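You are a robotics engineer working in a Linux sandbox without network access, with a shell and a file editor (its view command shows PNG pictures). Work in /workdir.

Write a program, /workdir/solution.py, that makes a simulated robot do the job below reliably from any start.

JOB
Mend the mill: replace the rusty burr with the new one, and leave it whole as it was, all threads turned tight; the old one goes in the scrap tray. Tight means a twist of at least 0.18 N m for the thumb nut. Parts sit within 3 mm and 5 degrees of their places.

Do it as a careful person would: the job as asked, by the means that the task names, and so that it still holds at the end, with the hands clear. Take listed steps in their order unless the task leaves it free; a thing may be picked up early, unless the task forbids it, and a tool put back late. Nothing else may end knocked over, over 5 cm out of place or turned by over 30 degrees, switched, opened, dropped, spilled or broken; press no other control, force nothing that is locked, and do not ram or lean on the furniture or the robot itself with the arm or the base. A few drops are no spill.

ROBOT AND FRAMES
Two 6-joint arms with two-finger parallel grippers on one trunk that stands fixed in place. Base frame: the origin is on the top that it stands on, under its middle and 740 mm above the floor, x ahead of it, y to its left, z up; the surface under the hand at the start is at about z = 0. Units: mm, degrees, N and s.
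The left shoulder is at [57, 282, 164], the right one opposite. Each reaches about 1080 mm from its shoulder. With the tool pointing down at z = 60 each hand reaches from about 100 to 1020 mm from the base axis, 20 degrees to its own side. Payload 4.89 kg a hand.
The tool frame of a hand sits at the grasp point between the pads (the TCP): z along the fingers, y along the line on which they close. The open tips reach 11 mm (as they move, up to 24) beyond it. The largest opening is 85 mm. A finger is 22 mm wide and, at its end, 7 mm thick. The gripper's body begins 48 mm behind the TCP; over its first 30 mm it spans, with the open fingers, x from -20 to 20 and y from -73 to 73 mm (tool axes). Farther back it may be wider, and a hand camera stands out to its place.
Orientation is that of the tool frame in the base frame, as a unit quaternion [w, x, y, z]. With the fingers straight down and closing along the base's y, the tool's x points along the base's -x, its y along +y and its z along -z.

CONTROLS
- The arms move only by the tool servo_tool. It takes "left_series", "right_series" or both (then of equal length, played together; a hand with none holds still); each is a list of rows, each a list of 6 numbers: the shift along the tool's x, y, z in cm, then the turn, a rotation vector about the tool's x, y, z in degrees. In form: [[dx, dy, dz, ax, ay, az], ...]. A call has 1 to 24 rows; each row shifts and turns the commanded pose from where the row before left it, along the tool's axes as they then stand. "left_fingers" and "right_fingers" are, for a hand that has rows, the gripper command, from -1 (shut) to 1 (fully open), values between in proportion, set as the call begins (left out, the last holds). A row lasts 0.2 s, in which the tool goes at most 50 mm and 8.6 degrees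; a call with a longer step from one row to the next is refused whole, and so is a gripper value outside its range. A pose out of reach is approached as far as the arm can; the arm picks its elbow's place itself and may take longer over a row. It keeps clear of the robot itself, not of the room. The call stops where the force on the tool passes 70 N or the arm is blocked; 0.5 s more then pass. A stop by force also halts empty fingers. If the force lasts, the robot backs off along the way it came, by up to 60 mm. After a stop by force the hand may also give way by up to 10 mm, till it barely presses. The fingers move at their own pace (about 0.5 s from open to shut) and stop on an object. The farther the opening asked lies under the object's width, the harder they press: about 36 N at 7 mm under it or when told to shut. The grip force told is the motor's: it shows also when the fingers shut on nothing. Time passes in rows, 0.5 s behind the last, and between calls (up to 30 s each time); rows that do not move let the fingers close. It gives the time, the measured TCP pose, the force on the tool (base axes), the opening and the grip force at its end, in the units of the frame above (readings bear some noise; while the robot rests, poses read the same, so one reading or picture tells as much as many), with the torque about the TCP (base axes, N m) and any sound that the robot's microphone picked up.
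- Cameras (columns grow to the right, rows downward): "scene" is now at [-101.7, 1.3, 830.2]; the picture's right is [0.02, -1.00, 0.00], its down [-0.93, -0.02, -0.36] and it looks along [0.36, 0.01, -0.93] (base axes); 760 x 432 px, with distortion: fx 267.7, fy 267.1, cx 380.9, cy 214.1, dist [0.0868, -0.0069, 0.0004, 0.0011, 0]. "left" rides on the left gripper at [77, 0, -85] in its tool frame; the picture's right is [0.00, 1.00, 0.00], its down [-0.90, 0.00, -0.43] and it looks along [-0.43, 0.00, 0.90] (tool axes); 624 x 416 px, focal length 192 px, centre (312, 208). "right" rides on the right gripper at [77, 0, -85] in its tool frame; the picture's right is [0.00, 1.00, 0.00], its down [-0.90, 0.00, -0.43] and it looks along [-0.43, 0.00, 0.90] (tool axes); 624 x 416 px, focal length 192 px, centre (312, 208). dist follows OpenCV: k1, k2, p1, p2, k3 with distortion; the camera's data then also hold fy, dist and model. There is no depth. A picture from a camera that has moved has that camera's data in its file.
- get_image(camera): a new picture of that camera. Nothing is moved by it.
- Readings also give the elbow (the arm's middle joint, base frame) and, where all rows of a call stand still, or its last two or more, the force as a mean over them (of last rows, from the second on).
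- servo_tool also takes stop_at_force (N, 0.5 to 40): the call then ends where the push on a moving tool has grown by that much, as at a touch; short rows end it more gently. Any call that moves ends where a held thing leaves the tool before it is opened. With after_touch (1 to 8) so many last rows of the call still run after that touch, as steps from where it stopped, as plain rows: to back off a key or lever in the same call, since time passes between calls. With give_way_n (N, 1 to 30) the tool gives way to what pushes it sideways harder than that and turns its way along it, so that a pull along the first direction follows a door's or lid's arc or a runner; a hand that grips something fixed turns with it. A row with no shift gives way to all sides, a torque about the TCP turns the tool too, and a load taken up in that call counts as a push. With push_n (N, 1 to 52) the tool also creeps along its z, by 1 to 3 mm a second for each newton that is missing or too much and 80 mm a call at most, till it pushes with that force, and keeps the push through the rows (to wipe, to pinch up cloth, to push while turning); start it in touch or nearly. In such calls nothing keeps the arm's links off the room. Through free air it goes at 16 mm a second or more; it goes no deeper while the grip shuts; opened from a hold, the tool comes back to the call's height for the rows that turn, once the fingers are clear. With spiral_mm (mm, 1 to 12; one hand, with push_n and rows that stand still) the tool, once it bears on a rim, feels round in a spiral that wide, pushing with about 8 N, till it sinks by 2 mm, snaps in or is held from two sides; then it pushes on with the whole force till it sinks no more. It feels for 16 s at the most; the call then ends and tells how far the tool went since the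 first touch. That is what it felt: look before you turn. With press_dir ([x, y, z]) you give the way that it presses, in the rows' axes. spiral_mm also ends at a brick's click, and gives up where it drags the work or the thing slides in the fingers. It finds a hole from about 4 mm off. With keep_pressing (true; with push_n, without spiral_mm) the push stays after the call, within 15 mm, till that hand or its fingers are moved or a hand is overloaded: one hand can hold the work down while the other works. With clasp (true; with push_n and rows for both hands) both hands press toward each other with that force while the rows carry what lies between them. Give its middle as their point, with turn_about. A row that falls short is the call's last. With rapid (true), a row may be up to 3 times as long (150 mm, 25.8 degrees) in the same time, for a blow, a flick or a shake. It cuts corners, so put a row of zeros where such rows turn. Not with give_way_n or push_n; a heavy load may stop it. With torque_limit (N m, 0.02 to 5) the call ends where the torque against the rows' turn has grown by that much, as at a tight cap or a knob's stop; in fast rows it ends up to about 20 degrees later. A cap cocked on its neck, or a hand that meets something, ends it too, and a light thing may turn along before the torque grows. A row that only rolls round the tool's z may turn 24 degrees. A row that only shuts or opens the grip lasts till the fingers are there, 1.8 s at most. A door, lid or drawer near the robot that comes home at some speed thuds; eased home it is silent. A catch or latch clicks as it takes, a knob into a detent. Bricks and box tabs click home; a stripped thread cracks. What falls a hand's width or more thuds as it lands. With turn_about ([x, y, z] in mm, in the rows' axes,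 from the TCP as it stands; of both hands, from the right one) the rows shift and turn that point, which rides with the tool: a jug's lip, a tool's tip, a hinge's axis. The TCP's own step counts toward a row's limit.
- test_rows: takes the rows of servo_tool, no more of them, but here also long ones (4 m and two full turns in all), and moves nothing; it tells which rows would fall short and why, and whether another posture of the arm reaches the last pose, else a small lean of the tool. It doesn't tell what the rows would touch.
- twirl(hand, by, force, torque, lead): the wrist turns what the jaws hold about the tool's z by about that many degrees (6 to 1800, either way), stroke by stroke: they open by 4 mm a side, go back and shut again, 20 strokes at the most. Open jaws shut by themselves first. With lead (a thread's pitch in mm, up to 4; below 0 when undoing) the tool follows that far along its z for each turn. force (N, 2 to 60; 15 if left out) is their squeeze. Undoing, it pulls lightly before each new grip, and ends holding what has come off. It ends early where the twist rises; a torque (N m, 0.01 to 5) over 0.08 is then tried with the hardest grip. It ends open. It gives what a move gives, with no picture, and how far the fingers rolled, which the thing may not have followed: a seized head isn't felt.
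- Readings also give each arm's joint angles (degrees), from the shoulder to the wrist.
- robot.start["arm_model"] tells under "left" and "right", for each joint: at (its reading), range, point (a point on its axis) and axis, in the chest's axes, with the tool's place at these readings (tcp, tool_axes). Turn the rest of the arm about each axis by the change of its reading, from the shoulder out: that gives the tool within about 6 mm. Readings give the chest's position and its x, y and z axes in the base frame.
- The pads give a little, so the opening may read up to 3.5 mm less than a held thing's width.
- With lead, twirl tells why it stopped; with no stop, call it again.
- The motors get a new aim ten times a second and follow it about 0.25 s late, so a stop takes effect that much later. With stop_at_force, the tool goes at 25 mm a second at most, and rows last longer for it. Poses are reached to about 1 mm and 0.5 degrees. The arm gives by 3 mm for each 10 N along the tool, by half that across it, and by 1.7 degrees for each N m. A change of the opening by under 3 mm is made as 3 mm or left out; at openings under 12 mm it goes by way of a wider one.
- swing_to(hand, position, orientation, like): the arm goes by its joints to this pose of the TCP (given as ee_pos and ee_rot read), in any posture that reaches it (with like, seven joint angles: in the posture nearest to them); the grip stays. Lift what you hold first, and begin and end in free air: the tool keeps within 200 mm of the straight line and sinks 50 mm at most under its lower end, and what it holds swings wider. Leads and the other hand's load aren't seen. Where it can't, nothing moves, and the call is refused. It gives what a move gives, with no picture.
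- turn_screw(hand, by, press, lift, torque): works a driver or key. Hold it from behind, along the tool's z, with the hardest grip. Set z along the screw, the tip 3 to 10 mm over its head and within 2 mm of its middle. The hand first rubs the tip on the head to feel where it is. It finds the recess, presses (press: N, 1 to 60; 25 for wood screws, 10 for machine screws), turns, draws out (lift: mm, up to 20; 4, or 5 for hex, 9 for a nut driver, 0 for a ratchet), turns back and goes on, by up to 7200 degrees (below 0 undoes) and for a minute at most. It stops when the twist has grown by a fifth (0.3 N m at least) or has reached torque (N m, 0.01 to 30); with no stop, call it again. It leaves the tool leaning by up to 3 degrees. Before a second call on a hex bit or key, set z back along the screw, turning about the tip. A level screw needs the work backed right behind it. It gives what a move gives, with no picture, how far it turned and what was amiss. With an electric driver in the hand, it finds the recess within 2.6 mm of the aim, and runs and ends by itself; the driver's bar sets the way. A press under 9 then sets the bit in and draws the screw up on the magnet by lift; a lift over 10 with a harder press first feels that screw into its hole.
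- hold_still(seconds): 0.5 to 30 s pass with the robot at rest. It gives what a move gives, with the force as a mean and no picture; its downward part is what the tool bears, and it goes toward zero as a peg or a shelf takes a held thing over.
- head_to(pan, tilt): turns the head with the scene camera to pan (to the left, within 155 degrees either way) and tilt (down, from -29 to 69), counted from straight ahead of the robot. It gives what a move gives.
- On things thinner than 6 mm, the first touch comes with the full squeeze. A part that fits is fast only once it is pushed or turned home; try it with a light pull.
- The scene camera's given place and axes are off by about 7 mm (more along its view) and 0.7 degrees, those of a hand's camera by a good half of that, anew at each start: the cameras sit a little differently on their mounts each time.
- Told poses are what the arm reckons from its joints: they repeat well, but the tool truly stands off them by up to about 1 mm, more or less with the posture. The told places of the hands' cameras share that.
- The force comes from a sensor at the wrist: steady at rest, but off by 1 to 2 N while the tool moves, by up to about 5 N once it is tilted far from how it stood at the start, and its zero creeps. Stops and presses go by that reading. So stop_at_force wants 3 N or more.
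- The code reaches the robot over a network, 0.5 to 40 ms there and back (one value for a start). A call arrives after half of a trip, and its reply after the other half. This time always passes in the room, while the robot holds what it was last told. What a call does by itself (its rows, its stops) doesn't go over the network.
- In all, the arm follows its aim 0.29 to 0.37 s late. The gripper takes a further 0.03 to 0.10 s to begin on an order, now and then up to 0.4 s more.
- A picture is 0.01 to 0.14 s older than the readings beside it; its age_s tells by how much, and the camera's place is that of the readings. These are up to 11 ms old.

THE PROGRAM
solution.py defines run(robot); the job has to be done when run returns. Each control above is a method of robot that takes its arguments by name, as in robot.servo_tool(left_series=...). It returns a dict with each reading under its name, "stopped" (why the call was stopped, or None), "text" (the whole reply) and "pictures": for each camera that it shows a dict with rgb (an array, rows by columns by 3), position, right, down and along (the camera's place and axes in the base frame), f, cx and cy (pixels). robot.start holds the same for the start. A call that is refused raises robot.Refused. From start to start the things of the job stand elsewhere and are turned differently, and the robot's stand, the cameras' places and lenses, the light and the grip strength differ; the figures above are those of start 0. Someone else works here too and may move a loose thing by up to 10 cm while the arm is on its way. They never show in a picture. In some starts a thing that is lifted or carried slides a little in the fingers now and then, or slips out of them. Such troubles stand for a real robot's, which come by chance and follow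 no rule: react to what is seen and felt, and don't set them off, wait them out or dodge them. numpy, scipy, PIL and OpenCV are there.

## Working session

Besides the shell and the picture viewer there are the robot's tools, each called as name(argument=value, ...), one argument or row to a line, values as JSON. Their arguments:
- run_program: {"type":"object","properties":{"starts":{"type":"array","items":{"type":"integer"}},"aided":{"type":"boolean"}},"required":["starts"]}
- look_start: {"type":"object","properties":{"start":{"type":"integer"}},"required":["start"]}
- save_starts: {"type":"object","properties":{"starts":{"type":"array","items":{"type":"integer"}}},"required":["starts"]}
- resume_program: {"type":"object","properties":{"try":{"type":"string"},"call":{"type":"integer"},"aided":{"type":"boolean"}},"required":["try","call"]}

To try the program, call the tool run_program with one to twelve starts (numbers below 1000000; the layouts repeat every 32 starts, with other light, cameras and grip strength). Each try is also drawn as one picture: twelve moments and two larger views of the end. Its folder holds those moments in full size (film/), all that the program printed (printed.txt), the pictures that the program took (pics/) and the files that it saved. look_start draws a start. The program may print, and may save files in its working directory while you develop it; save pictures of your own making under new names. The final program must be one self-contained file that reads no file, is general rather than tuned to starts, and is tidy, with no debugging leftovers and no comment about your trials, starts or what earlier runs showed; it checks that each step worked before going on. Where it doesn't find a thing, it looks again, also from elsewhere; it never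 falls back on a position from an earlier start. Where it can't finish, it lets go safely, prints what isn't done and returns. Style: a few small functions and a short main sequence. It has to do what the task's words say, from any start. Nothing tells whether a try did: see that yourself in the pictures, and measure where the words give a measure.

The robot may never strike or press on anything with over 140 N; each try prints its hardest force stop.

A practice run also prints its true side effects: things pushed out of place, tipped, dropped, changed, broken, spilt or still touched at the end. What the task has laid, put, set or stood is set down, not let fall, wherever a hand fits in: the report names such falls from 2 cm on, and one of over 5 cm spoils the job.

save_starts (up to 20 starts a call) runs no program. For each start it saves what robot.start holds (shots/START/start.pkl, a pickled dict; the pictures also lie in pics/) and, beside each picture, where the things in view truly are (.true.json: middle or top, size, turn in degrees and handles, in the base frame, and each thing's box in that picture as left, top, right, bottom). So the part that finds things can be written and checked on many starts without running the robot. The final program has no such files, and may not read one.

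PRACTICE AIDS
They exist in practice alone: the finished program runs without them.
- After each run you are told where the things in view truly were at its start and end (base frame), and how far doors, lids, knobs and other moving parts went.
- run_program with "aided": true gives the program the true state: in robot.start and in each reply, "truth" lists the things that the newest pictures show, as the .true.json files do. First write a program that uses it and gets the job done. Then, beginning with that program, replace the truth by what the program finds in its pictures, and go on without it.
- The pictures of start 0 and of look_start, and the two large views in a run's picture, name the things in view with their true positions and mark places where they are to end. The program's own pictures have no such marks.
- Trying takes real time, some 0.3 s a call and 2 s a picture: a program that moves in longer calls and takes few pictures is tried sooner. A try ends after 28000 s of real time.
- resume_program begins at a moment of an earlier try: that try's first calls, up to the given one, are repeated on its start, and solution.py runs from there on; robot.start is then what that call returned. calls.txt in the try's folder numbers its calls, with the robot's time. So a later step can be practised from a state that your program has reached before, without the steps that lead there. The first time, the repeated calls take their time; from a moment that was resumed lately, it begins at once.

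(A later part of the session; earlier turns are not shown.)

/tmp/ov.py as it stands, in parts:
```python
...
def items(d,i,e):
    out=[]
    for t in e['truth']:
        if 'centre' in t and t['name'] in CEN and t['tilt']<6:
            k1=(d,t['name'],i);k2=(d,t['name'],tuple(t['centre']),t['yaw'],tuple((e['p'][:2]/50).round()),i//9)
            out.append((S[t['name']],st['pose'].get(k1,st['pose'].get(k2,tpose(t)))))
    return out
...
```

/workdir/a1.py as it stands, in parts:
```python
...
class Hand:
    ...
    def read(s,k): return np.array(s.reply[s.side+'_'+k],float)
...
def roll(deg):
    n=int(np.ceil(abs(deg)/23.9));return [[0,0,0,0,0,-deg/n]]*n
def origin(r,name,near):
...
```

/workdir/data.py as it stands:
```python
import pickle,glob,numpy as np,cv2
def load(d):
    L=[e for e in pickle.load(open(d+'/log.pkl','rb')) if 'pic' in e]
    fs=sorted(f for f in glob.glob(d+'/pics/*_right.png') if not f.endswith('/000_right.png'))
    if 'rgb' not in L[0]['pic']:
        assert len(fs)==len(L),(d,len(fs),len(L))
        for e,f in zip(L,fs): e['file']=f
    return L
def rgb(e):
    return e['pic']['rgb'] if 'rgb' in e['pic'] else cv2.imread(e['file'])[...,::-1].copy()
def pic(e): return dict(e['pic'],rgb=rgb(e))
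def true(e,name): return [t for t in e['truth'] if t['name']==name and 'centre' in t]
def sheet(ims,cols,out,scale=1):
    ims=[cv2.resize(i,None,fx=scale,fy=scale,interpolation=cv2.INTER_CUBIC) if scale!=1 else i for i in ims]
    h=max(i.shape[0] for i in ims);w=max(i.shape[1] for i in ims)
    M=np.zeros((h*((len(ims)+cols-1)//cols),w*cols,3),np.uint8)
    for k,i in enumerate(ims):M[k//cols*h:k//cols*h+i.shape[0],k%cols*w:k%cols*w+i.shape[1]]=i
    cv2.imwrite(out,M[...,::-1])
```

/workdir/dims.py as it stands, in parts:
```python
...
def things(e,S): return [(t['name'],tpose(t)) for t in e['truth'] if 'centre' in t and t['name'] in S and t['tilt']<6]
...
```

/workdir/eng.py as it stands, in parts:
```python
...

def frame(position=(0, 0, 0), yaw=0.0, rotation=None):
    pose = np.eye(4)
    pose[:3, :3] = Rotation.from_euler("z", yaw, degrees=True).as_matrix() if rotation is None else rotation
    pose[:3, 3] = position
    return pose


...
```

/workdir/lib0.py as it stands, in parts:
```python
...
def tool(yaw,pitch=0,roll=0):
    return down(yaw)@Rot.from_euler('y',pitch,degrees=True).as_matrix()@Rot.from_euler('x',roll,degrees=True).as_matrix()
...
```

View /tmp/a.png

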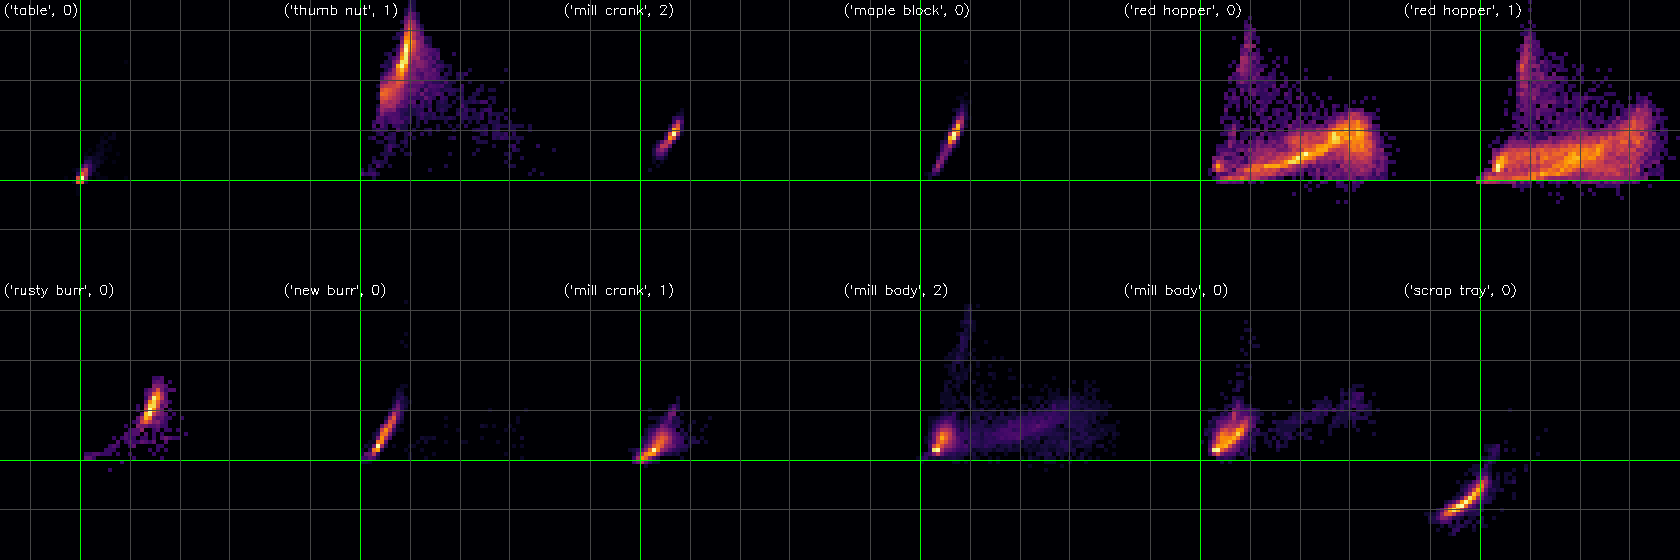

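```bash
cd /workdir; mkdir -p src; cat > src/1_geometry.py <<'E'
"""Mend the mill: take it apart, swap the rusty burr for the new one, and put it together again.

The right hand does the work and finds everything with its camera, by matching models of the parts.
Poses are 4 x 4 matrices in the base frame; lengths are in mm and angles in degrees.
"""
import cv2
import numpy as np
from numpy.linalg import inv, norm
from scipy import ndimage
from scipy.spatial.transform import Rotation


# ---------------------------------------------------------------- geometry

def frame(position=(0, 0, 0), yaw=0.0, rotation=None):
    pose = np.eye(4)
    pose[:3, :3] = Rotation.from_euler("z", yaw, degrees=True).as_matrix() if rotation is None else rotation
    pose[:3, 3] = position
    return pose


def turn(x=0.0, y=0.0, z=0.0):
    return frame(rotation=Rotation.from_rotvec([x, y, z], degrees=True).as_matrix())


def lifted(pose, height):
    return frame((0, 0, height)) @ pose


def apply(pose, points):
    return points @ pose[:3, :3].T + pose[:3, 3]


def unit(vectors):
    return vectors / np.maximum(norm(vectors, axis=-1, keepdims=True), 1e-9)


def heading(pose):
    """The turn of a pose about the vertical, from -120 to 240 as the wrist has it."""
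    return (np.degrees(np.arctan2(-pose[0, 1], pose[1, 1])) + 120) % 360 - 120


def tilt(pose):
    return np.degrees(np.arccos(np.clip(pose[2, 2], -1, 1)))


def offset(start, end):
    """The shift and the rotation vector that lead from one pose to another."""
    rotation = Rotation.from_matrix(end[:3, :3] @ start[:3, :3].T)
    return np.r_[end[:3, 3] - start[:3, 3], rotation.as_rotvec(degrees=True)]


def nudged(pose, step):
    return frame(pose[:3, 3] + step[:3], rotation=(turn(*step[3:]) @ pose)[:3, :3])


def downward(position, yaw):
    """The tool pointing straight down, with its camera on the side away from yaw."""
    return frame(position, yaw) @ turn(y=180)


# ---------------------------------------------------------------- shapes

def circle(radius, corners=32):
    angle = np.arange(corners) * 2 * np.pi / corners
    return radius * np.c_[np.cos(angle), np.sin(angle)]


def box(half_x, half_y):
    return np.array([[1.0, 1], [-1, 1], [-1, -1], [1, -1]]) * [half_x, half_y]


def rounded(half_x, half_y, radius):
    arcs = circle(radius, 12)[np.add.outer([0, 3, 6, 9], range(4)).ravel() % 12]
    return np.repeat(box(half_x - radius, half_y - radius), 4, axis=0) + arcs


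def solid(outline, heights, colour="iron", scales=1.0, at=(0, 0)):
    """A convex body, given as rings of one outline at rising heights."""
    scales = np.broadcast_to(scales, len(heights))
    return np.array([np.c_[outline * s + at, np.full(len(outline), z)] for z, s in zip(heights, scales)]), colour


def hole(outline, height, facing=1, at=(0, 0)):
    """The rim of a hole in a level face."""
    return np.c_[outline + at, np.full(len(outline), height)], [0, 0, 40 * facing]


# Bounds on log(red / green), log(green / blue) and log brightness, each counted from the table's.
COLOURS = {
    "table": ((-0.1, -0.1, -1.2), (0.11, 0.17, 0.6)),
    "iron": ((0, -0.05, -4), (0.5, 0.5, -0.85)),
    "steel": ((0.11, 0.02, -1.3), (0.38, 0.45, 1)),
    "brass": ((0.1, 0.68, -3), (0.75, 4, 1)),
    "wood": ((0.22, 0.3, -1.1), (0.45, 0.63, 1)),
    "rust": ((0.52, 0.28, -2), (0.92, 0.8, 1)),
    "red": ((0.55, -0.1, -3), (4, 0.8, 1)),
    "blue": ((-0.7, -1, -3), (0.06, -0.18, 1)),
}


class Shape:
    """Convex solids and hole rims, sampled along their edges."""

    def __init__(self, solids, holes=(), spacing=2.5):
        edges, self.hulls = [], []
        for rings, colour in solids:
            ahead = np.roll(rings, -1, axis=1)
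            sides = unit(np.cross(ahead[:-1] - rings[:-1], rings[1:] - rings[:-1]))
            up = np.tile([0.0, 0, 1], (1, rings.shape[1], 1))
            faces = np.concatenate([-up, sides, up]) * np.r_[40, np.diff(rings[:, 0, 2]), 40][:, None, None]
            level = np.concatenate([rings, ahead, faces[:-1], faces[1:]], 2)
            rising = np.concatenate([rings[:-1], rings[1:], 20 * sides, 20 * np.roll(sides, 1, axis=1)], 2)
            rows = np.concatenate([level, rising]).reshape(-1, 12)
            edges.append(np.c_[rows, np.tile([*rings.mean((0, 1)), list(COLOURS).index(colour)], (len(rows), 1))])
            normals = np.vstack([sides.reshape(-1, 3), [[0, 0, -1], [0, 0, 1]]])
            self.hulls.append((normals, (rings.reshape(-1, 3) @ normals.T).max(0)))
        for ring, facing in holes:
            edges.append(np.c_[ring, np.roll(ring, -1, axis=0), np.tile([*facing, 0, 0, 0, 0, 0, 0, -1], (len(ring), 1))])
        edges = np.vstack(edges)
        counts = np.maximum(1, np.round(norm(edges[:, 3:6] - edges[:, :3], axis=1) / spacing)).astype(int)
        share = np.concatenate([(np.arange(n) + 0.5) / n for n in counts])[:, None]
        start, end, self.left, self.right, core, colour = np.hsplit(np.repeat(edges, counts, axis=0), [3, 6, 9, 12, 15])
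        self.points, self.tangents = start + share * (end - start), unit(end - start)
        self.inner, self.colour = 0.75 * self.points + 0.25 * core, colour[:, 0].astype(int)
        self.sharp = (unit(self.left) * unit(self.right)).sum(1) < 0.5
        self.middle = (self.points.min(0) + self.points.max(0)) / 2
        self.radius = norm(self.points - self.middle, axis=1).max()

    def distance(self, points):
        """How far points lie outside the shape, at least."""
        return np.min([(points @ normals.T - offsets).max(-1) for normals, offsets in self.hulls], axis=0)

    def hides(self, eye, points, margin):
        hidden = np.zeros(len(points), bool)
        for normals, offsets in self.hulls:
            rate = (points - eye) @ normals.T + 1e-9
            meet = (offsets + margin - normals @ eye) / rate
            hidden |= np.where(rate < 0, meet, 0).max(1, initial=0) < np.where(rate > 0, meet, 1).min(1, initial=1)
        return hidden

    def seen_edges(self, eye):
        """The samples on the silhouette, and on creases between faces that both show wide enough."""
        sight = (eye - self.points) / ((eye - self.points) ** 2).sum(1, keepdims=True)
        left, right = (self.left * sight).sum(1), (self.right * sight).sum(1)
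        index = np.flatnonzero(((left > 0) != (right > 0)) | (self.sharp & (np.minimum(left, right) > 0.02)))
        return index[~self.hides(eye, self.points[index], -0.2)]


def burr_shape(colour):
    return Shape([solid(rounded(23, 23, 7.1), (0, 22), colour)], [hole(circle(17.4, 40), 22), hole(circle(14), 0, -1)])


def finger_reach(opening):
    """How far the finger tips lie beyond the TCP."""
    return np.sqrt(57.15 ** 2 - (opening / 2 - 4.93) ** 2) - 32.5


def gripper_shape(opening):
    tip, solids = finger_reach(opening), [solid(box(20, 73), (-120, -48))]
    for side in (1, -1):
        solids.append(solid(box(11.2, 4), (tip - 40, tip), at=(0, side * (opening / 2 + 4))))
        solids.append(solid(box(15, 24), (-60, tip - 38), at=(0, side * (opening / 2 + 23))))
    return Shape(solids, spacing=6)


HALF_FLANGE = np.array([[14.9, -28.3], [72, -12.3], [78, -7.3], [78, 7.3], [72, 12.3], [14.9, 28.3]])
BODY = Shape([solid(rounded(95, 60, 11), (0, 9.4)), solid(box(82, 47.7), (9.4, 61.5)),
              solid(rounded(85.5, 50.6, 4), (61.5, 77.7)), solid(rounded(83.4, 49, 6.9), (77.7, 84))], spacing=4)
SHAFT = Shape([solid(circle(6.1, 16), (100, 150.7), "steel"), solid(circle(5.3, 6), (150.7, 162), "steel")], spacing=1.2)
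HOPPER = Shape([solid(np.vstack([HALF_FLANGE, -HALF_FLANGE]), (0, 3), "red"),
                solid(circle(1, 48), (3, 23.3, 42), "red", (21.8, 30.15, 30.15))],
               [hole(circle(26.4, 48), 42)] + [hole(circle(3.5, 12), z, facing, (x, 0))
                                               for x in (66, -66) for z, facing in ((3, 1), (0, -1))])
NUT = Shape([solid(circle(8.5, 24), (0, 6.3), "brass"), solid(circle(12.1), (6.3, 20), "brass")],
            [hole(circle(3.1, 12), 20), hole(circle(3.1, 12), 0, -1)], spacing=2)
CRANK = Shape([solid(circle(12), (0, 16.3)), solid(box(42.5, 6.9), (0, 3.7), at=(42.5, 0)),
               solid(circle(1), (3.7, 16.3, 29.2, 36), "wood", (6.9, 12.1, 12.3, 6.4), (75.2, 0))])
BLOCK = Shape([solid(rounded(49.4, 37.2, 7.2), (0, 20), "wood")], spacing=4)
TRAY = Shape([solid(rounded(59.6, 49.6, 9.3), (0, 28), "blue")], spacing=4)
E
cat > src/2_vision.py <<'E'


# ---------------------------------------------------------------- pictures

# Expected errors of a pose (x, y, z and turns about them) when it is fitted to pictures.
FLAT = (5, 5, 0.02, 0.005, 0.005, 5)
FREE = (5, 5, 5, 5, 5, 5)
DIRECTIONS = 12


def chroma(rgb):
    logs = np.log(cv2.GaussianBlur(rgb, (0, 0), 0.6) + 8)
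    return np.dstack([logs[..., 0] - logs[..., 1], logs[..., 1] - logs[..., 2], logs.max(2)])


def salience(slope, level):
    """How surely a change of colour at this brightness is an edge, from 0 to 1."""
    return slope ** 2 / (slope ** 2 + (0.1 * (level + 60)) ** 2)


class Lens:
    """What is learnt about the hand camera: the error of its mount, and the table's colour in it."""

    def __init__(self, picture):
        colours = chroma(picture["rgb"].astype(np.float32))[20:220, 150:470].reshape(-1, 3)
        lit = (colours[:, 2] > np.median(colours[:, 2])) & (colours[:, 0] < np.percentile(colours[:, 0], 60))
        self.table, self.correction = np.median(colours[lit], axis=0), np.eye(4)


class View:
    """A picture of the hand camera, with maps of its colours and edge directions."""

    def __init__(self, picture, lens, tool, opening):
        self.lens, self.tool, self.gripper = lens, tool, gripper_shape(opening)
        self.rgb = picture["rgb"].astype(np.float32)
        self.focus, self.centre = picture["f"], np.array([picture["cx"], picture["cy"]]) - 0.5
        self.size = np.array(self.rgb.shape[1::-1])
        axes = Rotation.from_matrix(np.array([picture["right"], picture["down"], picture["along"]]).T)
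        self.told = frame(picture["position"], rotation=axes.as_matrix())
        colours = chroma(self.rgb) - lens.table
        inside = [np.minimum(colours - low, high - colours) * [12, 12, 4] + 0.5 for low, high in COLOURS.values()]
        self.colours = np.clip(np.min(inside, axis=3), 0, 1).astype(np.float16)
        soft = cv2.GaussianBlur(self.rgb, (0, 0), 0.6)
        dx, dy = cv2.Sobel(soft, -1, 1, 0, scale=0.2), cv2.Sobel(soft, -1, 0, 1, scale=0.2)
        slope = np.hypot(norm(dx, axis=2), norm(dy, axis=2))
        double = np.arctan2(2 * (dx * dy).sum(2), (dx * dx - dy * dy).sum(2))
        strength = salience(slope, norm(soft, axis=2)) * (slope >= 0.6 * cv2.dilate(slope, np.ones((3, 3))))
        maps = [strength * (0.5 + 0.5 * np.cos(double - 2 * np.pi * k / DIRECTIONS)) ** 6 for k in range(DIRECTIONS)]
        self.edges = np.array([cv2.GaussianBlur(cv2.dilate(m, np.ones((2, 2))), (0, 0), 0.8) for m in maps], np.float16)

    def camera(self):
        return self.told @ self.lens.correction

    def project(self, points):
        local = apply(inv(self.camera()).astype(points.dtype), points)
        return local[..., :2] * (self.focus / np.maximum(local[..., 2:], 1.0)) + self.centre.astype(points.dtype)

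    def sample(self, maps, layer, points):
        pixels = (self.project(points) + 0.5).astype(np.int32)
        column, row = np.clip(pixels[..., 0], 0, self.size[0] - 1), np.clip(pixels[..., 1], 0, self.size[1] - 1)
        return maps.ravel().take((layer * self.size[1] + row) * self.size[0] + column).astype(np.float32)

    def clear(self, points, others=()):
        """Which points lie in the picture, hidden neither by the gripper nor by other things."""
        pixels, eye = self.project(points), self.camera()[:3, 3]
        clear = ((pixels > 3) & (pixels < self.size - 4)).all(1)
        nearer = points + 2 * unit(eye - points)
        for shape, pose in [(self.gripper, self.tool), *others]:
            back = inv(pose)
            clear[clear] = ~shape.hides(apply(back, eye), apply(back, nearer[clear]), 0.7)
        return clear

    def outline(self, shape, pose, others=(), most=1000):
        """The edge samples that should show: their numbers, places, pixels and normals in the picture."""
        index = shape.seen_edges(apply(inv(pose), self.camera()[:3, 3]))
        index = index[::len(index) // most + 1]
        index = index[self.clear(apply(pose, shape.points[index]), others)]
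        points = apply(pose, shape.points[index])
        pixels = self.project(points)
        along = self.project(points + shape.tangents[index] @ pose[:3, :3].T) - pixels
        return index, points, pixels, unit(along)[:, ::-1] * [1, -1]

    def edge_offsets(self, pixels, normals, reach):
        """How far along each normal the nearest clear edge lies, and how clear it is."""
        steps = np.arange(-reach - 1.5, reach + 1.6, 0.5)
        profile = 0
        for shift in (-0.8, 0, 0.8):
            at = (pixels + shift * normals[:, ::-1] * [1, -1])[:, None] + steps[:, None] * normals[:, None]
            profile = profile + cv2.remap(self.rgb, at.astype(np.float32), None, cv2.INTER_CUBIC) / 3
        slope = norm(profile[:, 3:] - profile[:, :-3], axis=2)
        level = norm(profile[:, 3:] + profile[:, :-3], axis=2)[:, 1:-1] / 2
        before, peak, after = slope[:, :-2], slope[:, 1:-1], slope[:, 2:]
        place = steps[2:-3] + 0.25 + np.clip(0.25 * (after - before) / np.maximum(2 * peak - before - after, 1e-6), -1, 1)
        strength = np.where((peak >= before) & (peak > after), salience(peak, level), 0)
        best = np.arange(len(pixels)), (strength * np.exp(-0.5 * (place / reach) ** 2)).argmax(1)
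        return place[best], strength[best]

    def equations(self, shape, pose, others, reach):
        """Weighted edge offsets, and how they depend on a step of the thing and on one of the camera."""
        index, points, pixels, normals = self.outline(shape, pose, others)
        if not len(index):
            return np.zeros((0, 13))
        offsets, strength = self.edge_offsets(pixels, normals, reach)
        rates = np.stack([((self.project(points + step) - pixels) * normals).sum(1) / 0.01 for step in np.eye(3) * 0.01], 1)
        camera = self.camera()
        turning = [np.radians(np.cross(points - origin[:3, 3], rates)) for origin in (pose, camera)]
        rows = np.c_[rates, turning[0], -rates @ camera[:3, :3], -turning[1] @ camera[:3, :3], offsets]
        return rows * (np.sqrt(strength) / (1 + (offsets / (0.35 * reach)) ** 2))[:, None]


def fit(shape, pose, views, others=(), errors=FLAT, reaches=(3, 2, 1.5, 1.5), prior=None):
    """Refines a pose so that the shape's edges lie on those of the pictures."""
    prior, stiffness = pose if prior is None else prior, 1 / np.square(errors)
    for reach in reaches:
        rows = np.vstack([view.equations(shape, pose, others, reach) for view in views])
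        rates = rows[:, :6]
        wanted = rates.T @ rows[:, 12] + stiffness * offset(pose, prior)
        pose = nudged(pose, np.linalg.solve(rates.T @ rates + np.diag(stiffness), wanted))
    return pose


def match(shape, pose, views, others=()):
    """How well edges and colours bear out a pose, from 0 to 1."""
    edges, colours, expected = [np.zeros(4)], [np.zeros(1)], 0
    for view in views:
        index, _, pixels, normals = view.outline(shape, pose, others)
        if len(index):
            offsets, strength = view.edge_offsets(pixels, normals, 1.5)
            edges.append(strength * np.exp(-0.5 * (offsets / 0.6) ** 2))
            index = index[shape.colour[index] >= 0]
            colours.append(view.sample(view.colours, shape.colour[index], apply(pose, shape.inner[index])))
    return np.concatenate(edges).mean() * min(1.0, 0.3 + np.concatenate(colours).mean())


def sweep(shape, poses, views, others, reach, step):
    """Shifts each pose over a level grid, and gives the best shift of each, the likeliest first."""
    line = np.arange(-(reach // step), reach // step + 1) * step
    shifts = np.stack(np.meshgrid(line, line, 0), -1).reshape(-1, 1, 3).astype(np.float32)
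    found = []
    for pose in poses:
        edges, colours = [np.zeros((len(shifts), 4))], [np.zeros((len(shifts), 1))]
        for view in views:
            index, points, _, normals = view.outline(shape, pose, others, 90)
            direction = np.round(np.arctan2(normals[:, 1], normals[:, 0]) / np.pi * DIRECTIONS).astype(int) % DIRECTIONS
            edges.append(view.sample(view.edges, direction, points.astype(np.float32) + shifts))
            index = index[shape.colour[index] >= 0][::3]
            inner = apply(pose, shape.inner[index]).astype(np.float32)
            colours.append(view.sample(view.colours, shape.colour[index], inner + shifts))
        scores = np.hstack(edges).mean(1) * np.minimum(1, 0.3 + np.hstack(colours).mean(1))
        found.append((scores.max(), frame(shifts[scores.argmax(), 0]) @ pose))
    return [pose for _, pose in sorted(found, key=lambda item: -item[0])]


def best_fit(shape, poses, views, others=(), errors=FLAT):
    fitted = [fit(shape, pose, views, others, errors) for pose in poses]
    return max(((match(shape, pose, views, others), pose) for pose in fitted), key=lambda item: item[0])


def calibrate(lens, shapes, views, poses):
    """Finds the error of the camera's mount from views of one assembly, each with its apparent pose."""
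    lateral = np.vstack([np.c_[np.eye(2), -view.camera()[:2, :3] @ inv(view.told)[:3, :3] @ view.tool[:3, :2]] for view in views])
    solution = np.linalg.lstsq(lateral, np.concatenate([pose[:2, 3] for pose in poses]), rcond=None)[0]
    lens.correction = frame(inv(views[0].told)[:3, :3] @ views[0].tool[:3, :2] @ solution[2:])
    yaw = heading(poses[0]) + np.median([offset(poses[0], pose)[5] for pose in poses])
    pose = frame((*solution[:2], 0), yaw)
    stiffness = 1 / np.square([*FLAT, 4, 4, 4, 0.4, 0.4, 0.4])
    for reach in (5, 5, 4, 4, 3, 3, 2, 2, 1.5, 1.5, 1.5):
        placed = [(shape, pose @ seat) for shape, seat in shapes]
        rows = np.vstack([view.equations(*placed[i], placed[:i] + placed[i + 1:], reach) for view in views for i in (0, 1)])
        rates = rows[:, :12]
        wanted = rates.T @ rows[:, 12] - stiffness * np.r_[np.zeros(6), offset(np.eye(4), lens.correction)]
        step = np.linalg.solve(rates.T @ rates + np.diag(stiffness), wanted)
        pose, lens.correction = nudged(pose, step[:6] * [1, 1, 0, 0, 0, 1]), nudged(lens.correction, step[6:])
    return pose
E
cat > vt.py <<'E'
import pickle,glob,time,sys
exec(open('/workdir/src/1_geometry.py').read()+open('/workdir/src/2_vision.py').read())
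from data import load,pic,rgb,true,sheet
SH={'mill body':BODY,'red hopper':HOPPER,'thumb nut':NUT,'new burr':burr_shape('steel'),'rusty burr':burr_shape('rust'),'mill crank':CRANK,'maple block':BLOCK,'scrap tray':TRAY,'cone shaft':SHAFT}
CEN={'cone shaft':(0,0,112.5),'mill body':(0,0,57.5),'red hopper':(0,0,21),'thumb nut':(0,0,10),'new burr':(0,0,11),'rusty burr':(0,0,11),'mill crank':(37.5,0,18),'maple block':(0,0,10),'scrap tray':(0,0,14)}
def tpose(t):
    R=frame(yaw=t['yaw'])@turn(y=t['tilt'] if t['name']=='mill crank' and t['tilt']<6 else 0)
    P=frame(t['centre'])@R@frame(-np.array(CEN[t['name']],float))
    if t['tilt']==0:P[2,3]=t['foot_top_z'][0]
    if t['name']=='cone shaft':P[2,3]=0
    return P
def view(e,lens): return View(pic(e),lens,frame(e['p'],rotation=e['R']),e['w'])
def draw(v,items,crop=(162,40,462,340),s=3,gain=1.5):
    l,t,r,b=crop
    im=cv2.resize((255*(v.rgb[t:b,l:r]/255)**(1/gain)).astype(np.uint8),None,fx=s,fy=s,interpolation=cv2.INTER_CUBIC)
    for i,(sh,P) in enumerate(items):
        for p in v.outline(sh,P,items[:i]+items[i+1:])[2]:
            q=(p-[l,t]+.5)*s-.5
            if 0<=q[0]<im.shape[1]-1 and 0<=q[1]<im.shape[0]-1: cv2.circle(im,(int(q[0]*16),int(q[1]*16)),12,(0,255,0),-1,cv2.LINE_AA,4)
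    return im
np.set_printoptions(suppress=True,linewidth=200)
E
cat > /tmp/t2.py <<'E'
exec(open('/workdir/vt.py').read())
st=pickle.load(open('bundle.pkl','rb'));out={}
ASM=[(BODY,np.eye(4)),(HOPPER,frame((0,0,100))),(CRANK,frame((0,0,147.4))@turn(y=3)),(NUT,frame((66,0,104))),(NUT,frame((-66,0,104)))]
for d in sorted(glob.glob('runs/019_*')):
    t0=time.time();L=load(d);lens=Lens(pic(L[1]));V=[view(e,lens) for e in L[2:6]];t1=time.time()
    T=tpose(true(L[2],'mill body')[0]);G=nudged(T,np.r_[np.random.uniform(-6,6,2),0,0,0,np.random.uniform(-3,3)])
    ps=[]
    for v in V:
        c=sweep(HOPPER,[G@frame((0,0,100),y) for y in(-6,-3,0,3,6)],[v],[],16,1.5)
        s,P=best_fit(HOPPER,c[:1],[v]);ps.append(lifted(P,-100))
    P=calibrate(lens,ASM,V,ps);out[d]=lens.correction
    v=V[3];B=v.told@st['cam'][d];q=apply(v.tool,np.array([0,0,15.]));q2=apply(v.tool,np.array([0,0,60.]))
    er=lambda q:(inv(v.tool)[:3,:3]@(apply(v.camera()@inv(B),q)-q)).round(2)
    pl=[(s,P@k) for s,k in ASM]
    print(d[-7:],offset(np.eye(4),lens.correction).round(2),'err',er(q),er(q2),'mill',offset(T,P)[[0,1,5]].round(1),[round(float(match(*pl[i],V,pl[:i]+pl[i+1:])),2) for i in range(5)],'%.1f %.1f'%(t1-t0,time.time()-t1))
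pickle.dump(out,open('cal.pkl','wb'))
E
python /tmp/t2.py
```

```text
start10 [ 1.69 -1.63 -5.03  0.12 -0.25 -0.15] err [-0.13 -0.13 -0.21] [-0.06 -0.06 -0.21] mill [-1.1 -0.8  0.6] [0.72, 0.8, 0.62, 0.59, 0.67] 2.0 0.7
start12 [ 1.   -3.41  0.22  0.11 -0.08 -0.07] err [-0.03  0.09 -0.5 ] [ 0.03  0.13 -0.5 ] mill [-0.8 -0.4  0. ] [0.61, 0.58, 0.48, 0.4, 0.52] 1.7 0.7
start14 [-0.02 -1.48 -2.2  -0.25  0.32  0.15] err [-0.05  0.13 -0.12] [-0.02  0.08 -0.12] mill [-0.3 -0.4  0.8] [0.66, 0.74, 0.56, 0.5, 0.58] 1.6 0.7
start15 [ 4.54 -2.92 -5.63 -0.06  0.09 -0.01] err [-0.19  0.1  -0.21] [-0.08  0.05 -0.22] mill [ 0.3 -0.3 -0.4] [0.69, 0.76, 0.6, 0.48, 0.62] 1.4 0.7
start17 [-5.   -1.52 -3.29  0.2   0.2   0.16] err [-0.17 -0.07 -0.19] [-0.09 -0.08 -0.19] mill [0.6 0.8 0.3] [0.6, 0.64, 0.46, 0.41, 0.52] 1.5 0.9
start18 [ 2.34  3.64 -1.95 -0.32  0.17  0.04] err [-0.16  0.05 -0.1 ] [-0.1   0.04 -0.1 ] mill [ 0.7 -0.8  0.4] [0.71, 0.73, 0.58, 0.51, 0.66] 1.7 0.7
_start2 [-2.03 -4.01  0.16  0.22  0.41  0.23] err [-0.09  0.12 -0.1 ] [-0.02  0.08 -0.1 ] mill [-0.1 -0.4 -0.3] [0.64, 0.71, 0.48, 0.54, 0.54] 1.7 0.7
_start4 [-0.15 -3.09 -0.97 -0.04  0.25  0.12] err [-0.09  0.05 -0.16] [-0.03  0.07 -0.16] mill [-1.1 -0.1  0.4] [0.73, 0.81, 0.63, 0.57, 0.71] 1.4 0.7
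_start5 [-2.52 -1.3  -2.8  -0.1   0.23  0.15] err [ 0.18  0.04 -0.18] [ 0.16  0.09 -0.18] mill [-0.3 -0.2  0.2] [0.6, 0.61, 0.43, 0.5, 0.52] 1.4 0.7
_start7 [-5.8   1.81 -2.46 -0.27  0.19  0.18] err [ 0.05 -0.19 -0.2 ] [ 0.05 -0.13 -0.2 ] mill [0.8 1.  0.3] [0.67, 0.77, 0.57, 0.61, 0.64] 1.6 0.7
_start8 [-1.55 -0.11  1.78 -0.03  0.02  0.03] err [-0.15 -0.18 -0.14] [-0.16 -0.14 -0.14] mill [0.5 0.7 0.2] [0.61, 0.58, 0.42, 0.43, 0.46] 1.8 0.9
_start9 [-2.01 -2.84 -0.16  0.38  0.06  0.06] err [ 0.02  0.01 -0.24] [ 0.02  0.05 -0.24] mill [-0.8  1.1 -0.3] [0.75, 0.79, 0.62, 0.57, 0.68] 1.8 0.9
```

```bash
cd /workdir; ls; cat src/1_geometry.py
```

```text
a1.py
bundle.pkl
bundle.py
cal.pkl
data.py
dims.py
dump.py
e1.py
e2.py
eng.py
inhand.py
lib0.py
mont.py
pics
runs
shots
solution.py
src
start0
tail.py
vt.py
"""Mend the mill: take it apart, swap the rusty burr for the new one, and put it together again.

The right hand does the work and finds everything with its camera, by matching models of the parts.
Poses are 4 x 4 matrices in the base frame; lengths are in mm and angles in degrees.
"""
import cv2
import numpy as np
from numpy.linalg import inv, norm
from scipy import ndimage
from scipy.spatial.transform import Rotation


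# ---------------------------------------------------------------- geometry

def frame(position=(0, 0, 0), yaw=0.0, rotation=None):
    pose = np.eye(4)
    pose[:3, :3] = Rotation.from_euler("z", yaw, degrees=True).as_matrix() if rotation is None else rotation
    pose[:3, 3] = position
    return pose


def turn(x=0.0, y=0.0, z=0.0):
    return frame(rotation=Rotation.from_rotvec([x, y, z], degrees=True).as_matrix())


def lifted(pose, height):
    return frame((0, 0, height)) @ pose


def apply(pose, points):
    return points @ pose[:3, :3].T + pose[:3, 3]


def unit(vectors):
    return vectors / np.maximum(norm(vectors, axis=-1, keepdims=True), 1e-9)


def heading(pose):
    """The turn of a pose about the vertical, from -120 to 240 as the wrist has it."""
    return (np.degrees(np.arctan2(-pose[0, 1], pose[1, 1])) + 120) % 360 - 120


def tilt(pose):
    return np.degrees(np.arccos(np.clip(pose[2, 2], -1, 1)))


def offset(start, end):
    """The shift and the rotation vector that lead from one pose to another."""
    rotation = Rotation.from_matrix(end[:3, :3] @ start[:3, :3].T)
    return np.r_[end[:3, 3] - start[:3, 3], rotation.as_rotvec(degrees=True)]


def nudged(pose, step):
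    return frame(pose[:3, 3] + step[:3], rotation=(turn(*step[3:]) @ pose)[:3, :3])


def downward(position, yaw):
    """The tool pointing straight down, with its camera on the side away from yaw."""
    return frame(position, yaw) @ turn(y=180)


# ---------------------------------------------------------------- shapes

def circle(radius, corners=32):
    angle = np.arange(corners) * 2 * np.pi / corners
    return radius * np.c_[np.cos(angle), np.sin(angle)]


def box(half_x, half_y):
    return np.array([[1.0, 1], [-1, 1], [-1, -1], [1, -1]]) * [half_x, half_y]


def rounded(half_x, half_y, radius):
    arcs = circle(radius, 12)[np.add.outer([0, 3, 6, 9], range(4)).ravel() % 12]
    return np.repeat(box(half_x - radius, half_y - radius), 4, axis=0) + arcs


def solid(outline, heights, colour="iron", scales=1.0, at=(0, 0)):
    """A convex body, given as rings of one outline at rising heights."""
    scales = np.broadcast_to(scales, len(heights))
    return np.array([np.c_[outline * s + at, np.full(len(outline), z)] for z, s in zip(heights, scales)]), colour


def hole(outline, height, facing=1, at=(0, 0)):
    """The rim of a hole in a level face."""
    return np.c_[outline + at, np.full(len(outline), height)], [0, 0, 40 * facing]


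# Bounds on log(red / green), log(green / blue) and log brightness, each counted from the table's.
COLOURS = {
    "table": ((-0.1, -0.1, -1.2), (0.11, 0.17, 0.6)),
    "iron": ((0, -0.05, -4), (0.5, 0.5, -0.85)),
    "steel": ((0.11, 0.02, -1.3), (0.38, 0.45, 1)),
    "brass": ((0.1, 0.68, -3), (0.75, 4, 1)),
    "wood": ((0.22, 0.3, -1.1), (0.45, 0.63, 1)),
    "rust": ((0.52, 0.28, -2), (0.92, 0.8, 1)),
    "red": ((0.55, -0.1, -3), (4, 0.8, 1)),
    "blue": ((-0.7, -1, -3), (0.06, -0.18, 1)),
}


class Shape:
    """Convex solids and hole rims, sampled along their edges."""

    def __init__(self, solids, holes=(), spacing=2.5):
        edges, self.hulls = [], []
        for rings, colour in solids:
            ahead = np.roll(rings, -1, axis=1)
            sides = unit(np.cross(ahead[:-1] - rings[:-1], rings[1:] - rings[:-1]))
            up = np.tile([0.0, 0, 1], (1, rings.shape[1], 1))
            faces = np.concatenate([-up, sides, up]) * np.r_[40, np.diff(rings[:, 0, 2]), 40][:, None, None]
            level = np.concatenate([rings, ahead, faces[:-1], faces[1:]], 2)
            rising = np.concatenate([rings[:-1], rings[1:], 20 * sides, 20 * np.roll(sides, 1, axis=1)], 2)
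            rows = np.concatenate([level, rising]).reshape(-1, 12)
            edges.append(np.c_[rows, np.tile([*rings.mean((0, 1)), list(COLOURS).index(colour)], (len(rows), 1))])
            normals = np.vstack([sides.reshape(-1, 3), [[0, 0, -1], [0, 0, 1]]])
            self.hulls.append((normals, (rings.reshape(-1, 3) @ normals.T).max(0)))
        for ring, facing in holes:
            edges.append(np.c_[ring, np.roll(ring, -1, axis=0), np.tile([*facing, 0, 0, 0, 0, 0, 0, -1], (len(ring), 1))])
        edges = np.vstack(edges)
        counts = np.maximum(1, np.round(norm(edges[:, 3:6] - edges[:, :3], axis=1) / spacing)).astype(int)
        share = np.concatenate([(np.arange(n) + 0.5) / n for n in counts])[:, None]
        start, end, self.left, self.right, core, colour = np.hsplit(np.repeat(edges, counts, axis=0), [3, 6, 9, 12, 15])
        self.points, self.tangents = start + share * (end - start), unit(end - start)
        self.inner, self.colour = 0.75 * self.points + 0.25 * core, colour[:, 0].astype(int)
        self.sharp = (unit(self.left) * unit(self.right)).sum(1) < 0.5
        self.middle = (self.points.min(0) + self.points.max(0)) / 2
        self.radius = norm(self.points - self.middle, axis=1).max()

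    def distance(self, points):
        """How far points lie outside the shape, at least."""
        return np.min([(points @ normals.T - offsets).max(-1) for normals, offsets in self.hulls], axis=0)

    def hides(self, eye, points, margin):
        hidden = np.zeros(len(points), bool)
        for normals, offsets in self.hulls:
            rate = (points - eye) @ normals.T + 1e-9
            meet = (offsets + margin - normals @ eye) / rate
            hidden |= np.where(rate < 0, meet, 0).max(1, initial=0) < np.where(rate > 0, meet, 1).min(1, initial=1)
        return hidden

    def seen_edges(self, eye):
        """The samples on the silhouette, and on creases between faces that both show wide enough."""
        sight = (eye - self.points) / ((eye - self.points) ** 2).sum(1, keepdims=True)
        left, right = (self.left * sight).sum(1), (self.right * sight).sum(1)
        index = np.flatnonzero(((left > 0) != (right > 0)) | (self.sharp & (np.minimum(left, right) > 0.02)))
        return index[~self.hides(eye, self.points[index], -0.2)]


def burr_shape(colour):
    return Shape([solid(rounded(23, 23, 7.1), (0, 22), colour)], [hole(circle(17.4, 40), 22), hole(circle(14), 0, -1)])


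def finger_reach(opening):
    """How far the finger tips lie beyond the TCP."""
    return np.sqrt(57.15 ** 2 - (opening / 2 - 4.93) ** 2) - 32.5


def gripper_shape(opening):
    tip, solids = finger_reach(opening), [solid(box(20, 73), (-120, -48))]
    for side in (1, -1):
        solids.append(solid(box(11.2, 4), (tip - 40, tip), at=(0, side * (opening / 2 + 4))))
        solids.append(solid(box(15, 24), (-60, tip - 38), at=(0, side * (opening / 2 + 23))))
    return Shape(solids, spacing=6)


HALF_FLANGE = np.array([[14.9, -28.3], [72, -12.3], [78, -7.3], [78, 7.3], [72, 12.3], [14.9, 28.3]])
BODY = Shape([solid(rounded(95, 60, 11), (0, 9.4)), solid(box(82, 47.7), (9.4, 61.5)),
              solid(rounded(85.5, 50.6, 4), (61.5, 77.7)), solid(rounded(83.4, 49, 6.9), (77.7, 84))], spacing=4)
SHAFT = Shape([solid(circle(6.1, 16), (100, 150.7), "steel"), solid(circle(5.3, 6), (150.7, 162), "steel")], spacing=1.2)
HOPPER = Shape([solid(np.vstack([HALF_FLANGE, -HALF_FLANGE]), (0, 3), "red"),
                solid(circle(1, 48), (3, 23.3, 42), "red", (21.8, 30.15, 30.15))],
               [hole(circle(26.4, 48), 42)] + [hole(circle(3.5, 12), z, facing, (x, 0))
                                               for x in (66, -66) for z, facing in ((3, 1), (0, -1))])
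NUT = Shape([solid(circle(8.5, 24), (0, 6.3), "brass"), solid(circle(12.1), (6.3, 20), "brass")],
            [hole(circle(3.1, 12), 20), hole(circle(3.1, 12), 0, -1)], spacing=2)
CRANK = Shape([solid(circle(12), (0, 16.3)), solid(box(42.5, 6.9), (0, 3.7), at=(42.5, 0)),
               solid(circle(1), (3.7, 16.3, 29.2, 36), "wood", (6.9, 12.1, 12.3, 6.4), (75.2, 0))])
BLOCK = Shape([solid(rounded(49.4, 37.2, 7.2), (0, 20), "wood")], spacing=4)
TRAY = Shape([solid(rounded(59.6, 49.6, 9.3), (0, 28), "blue")], spacing=4)
```

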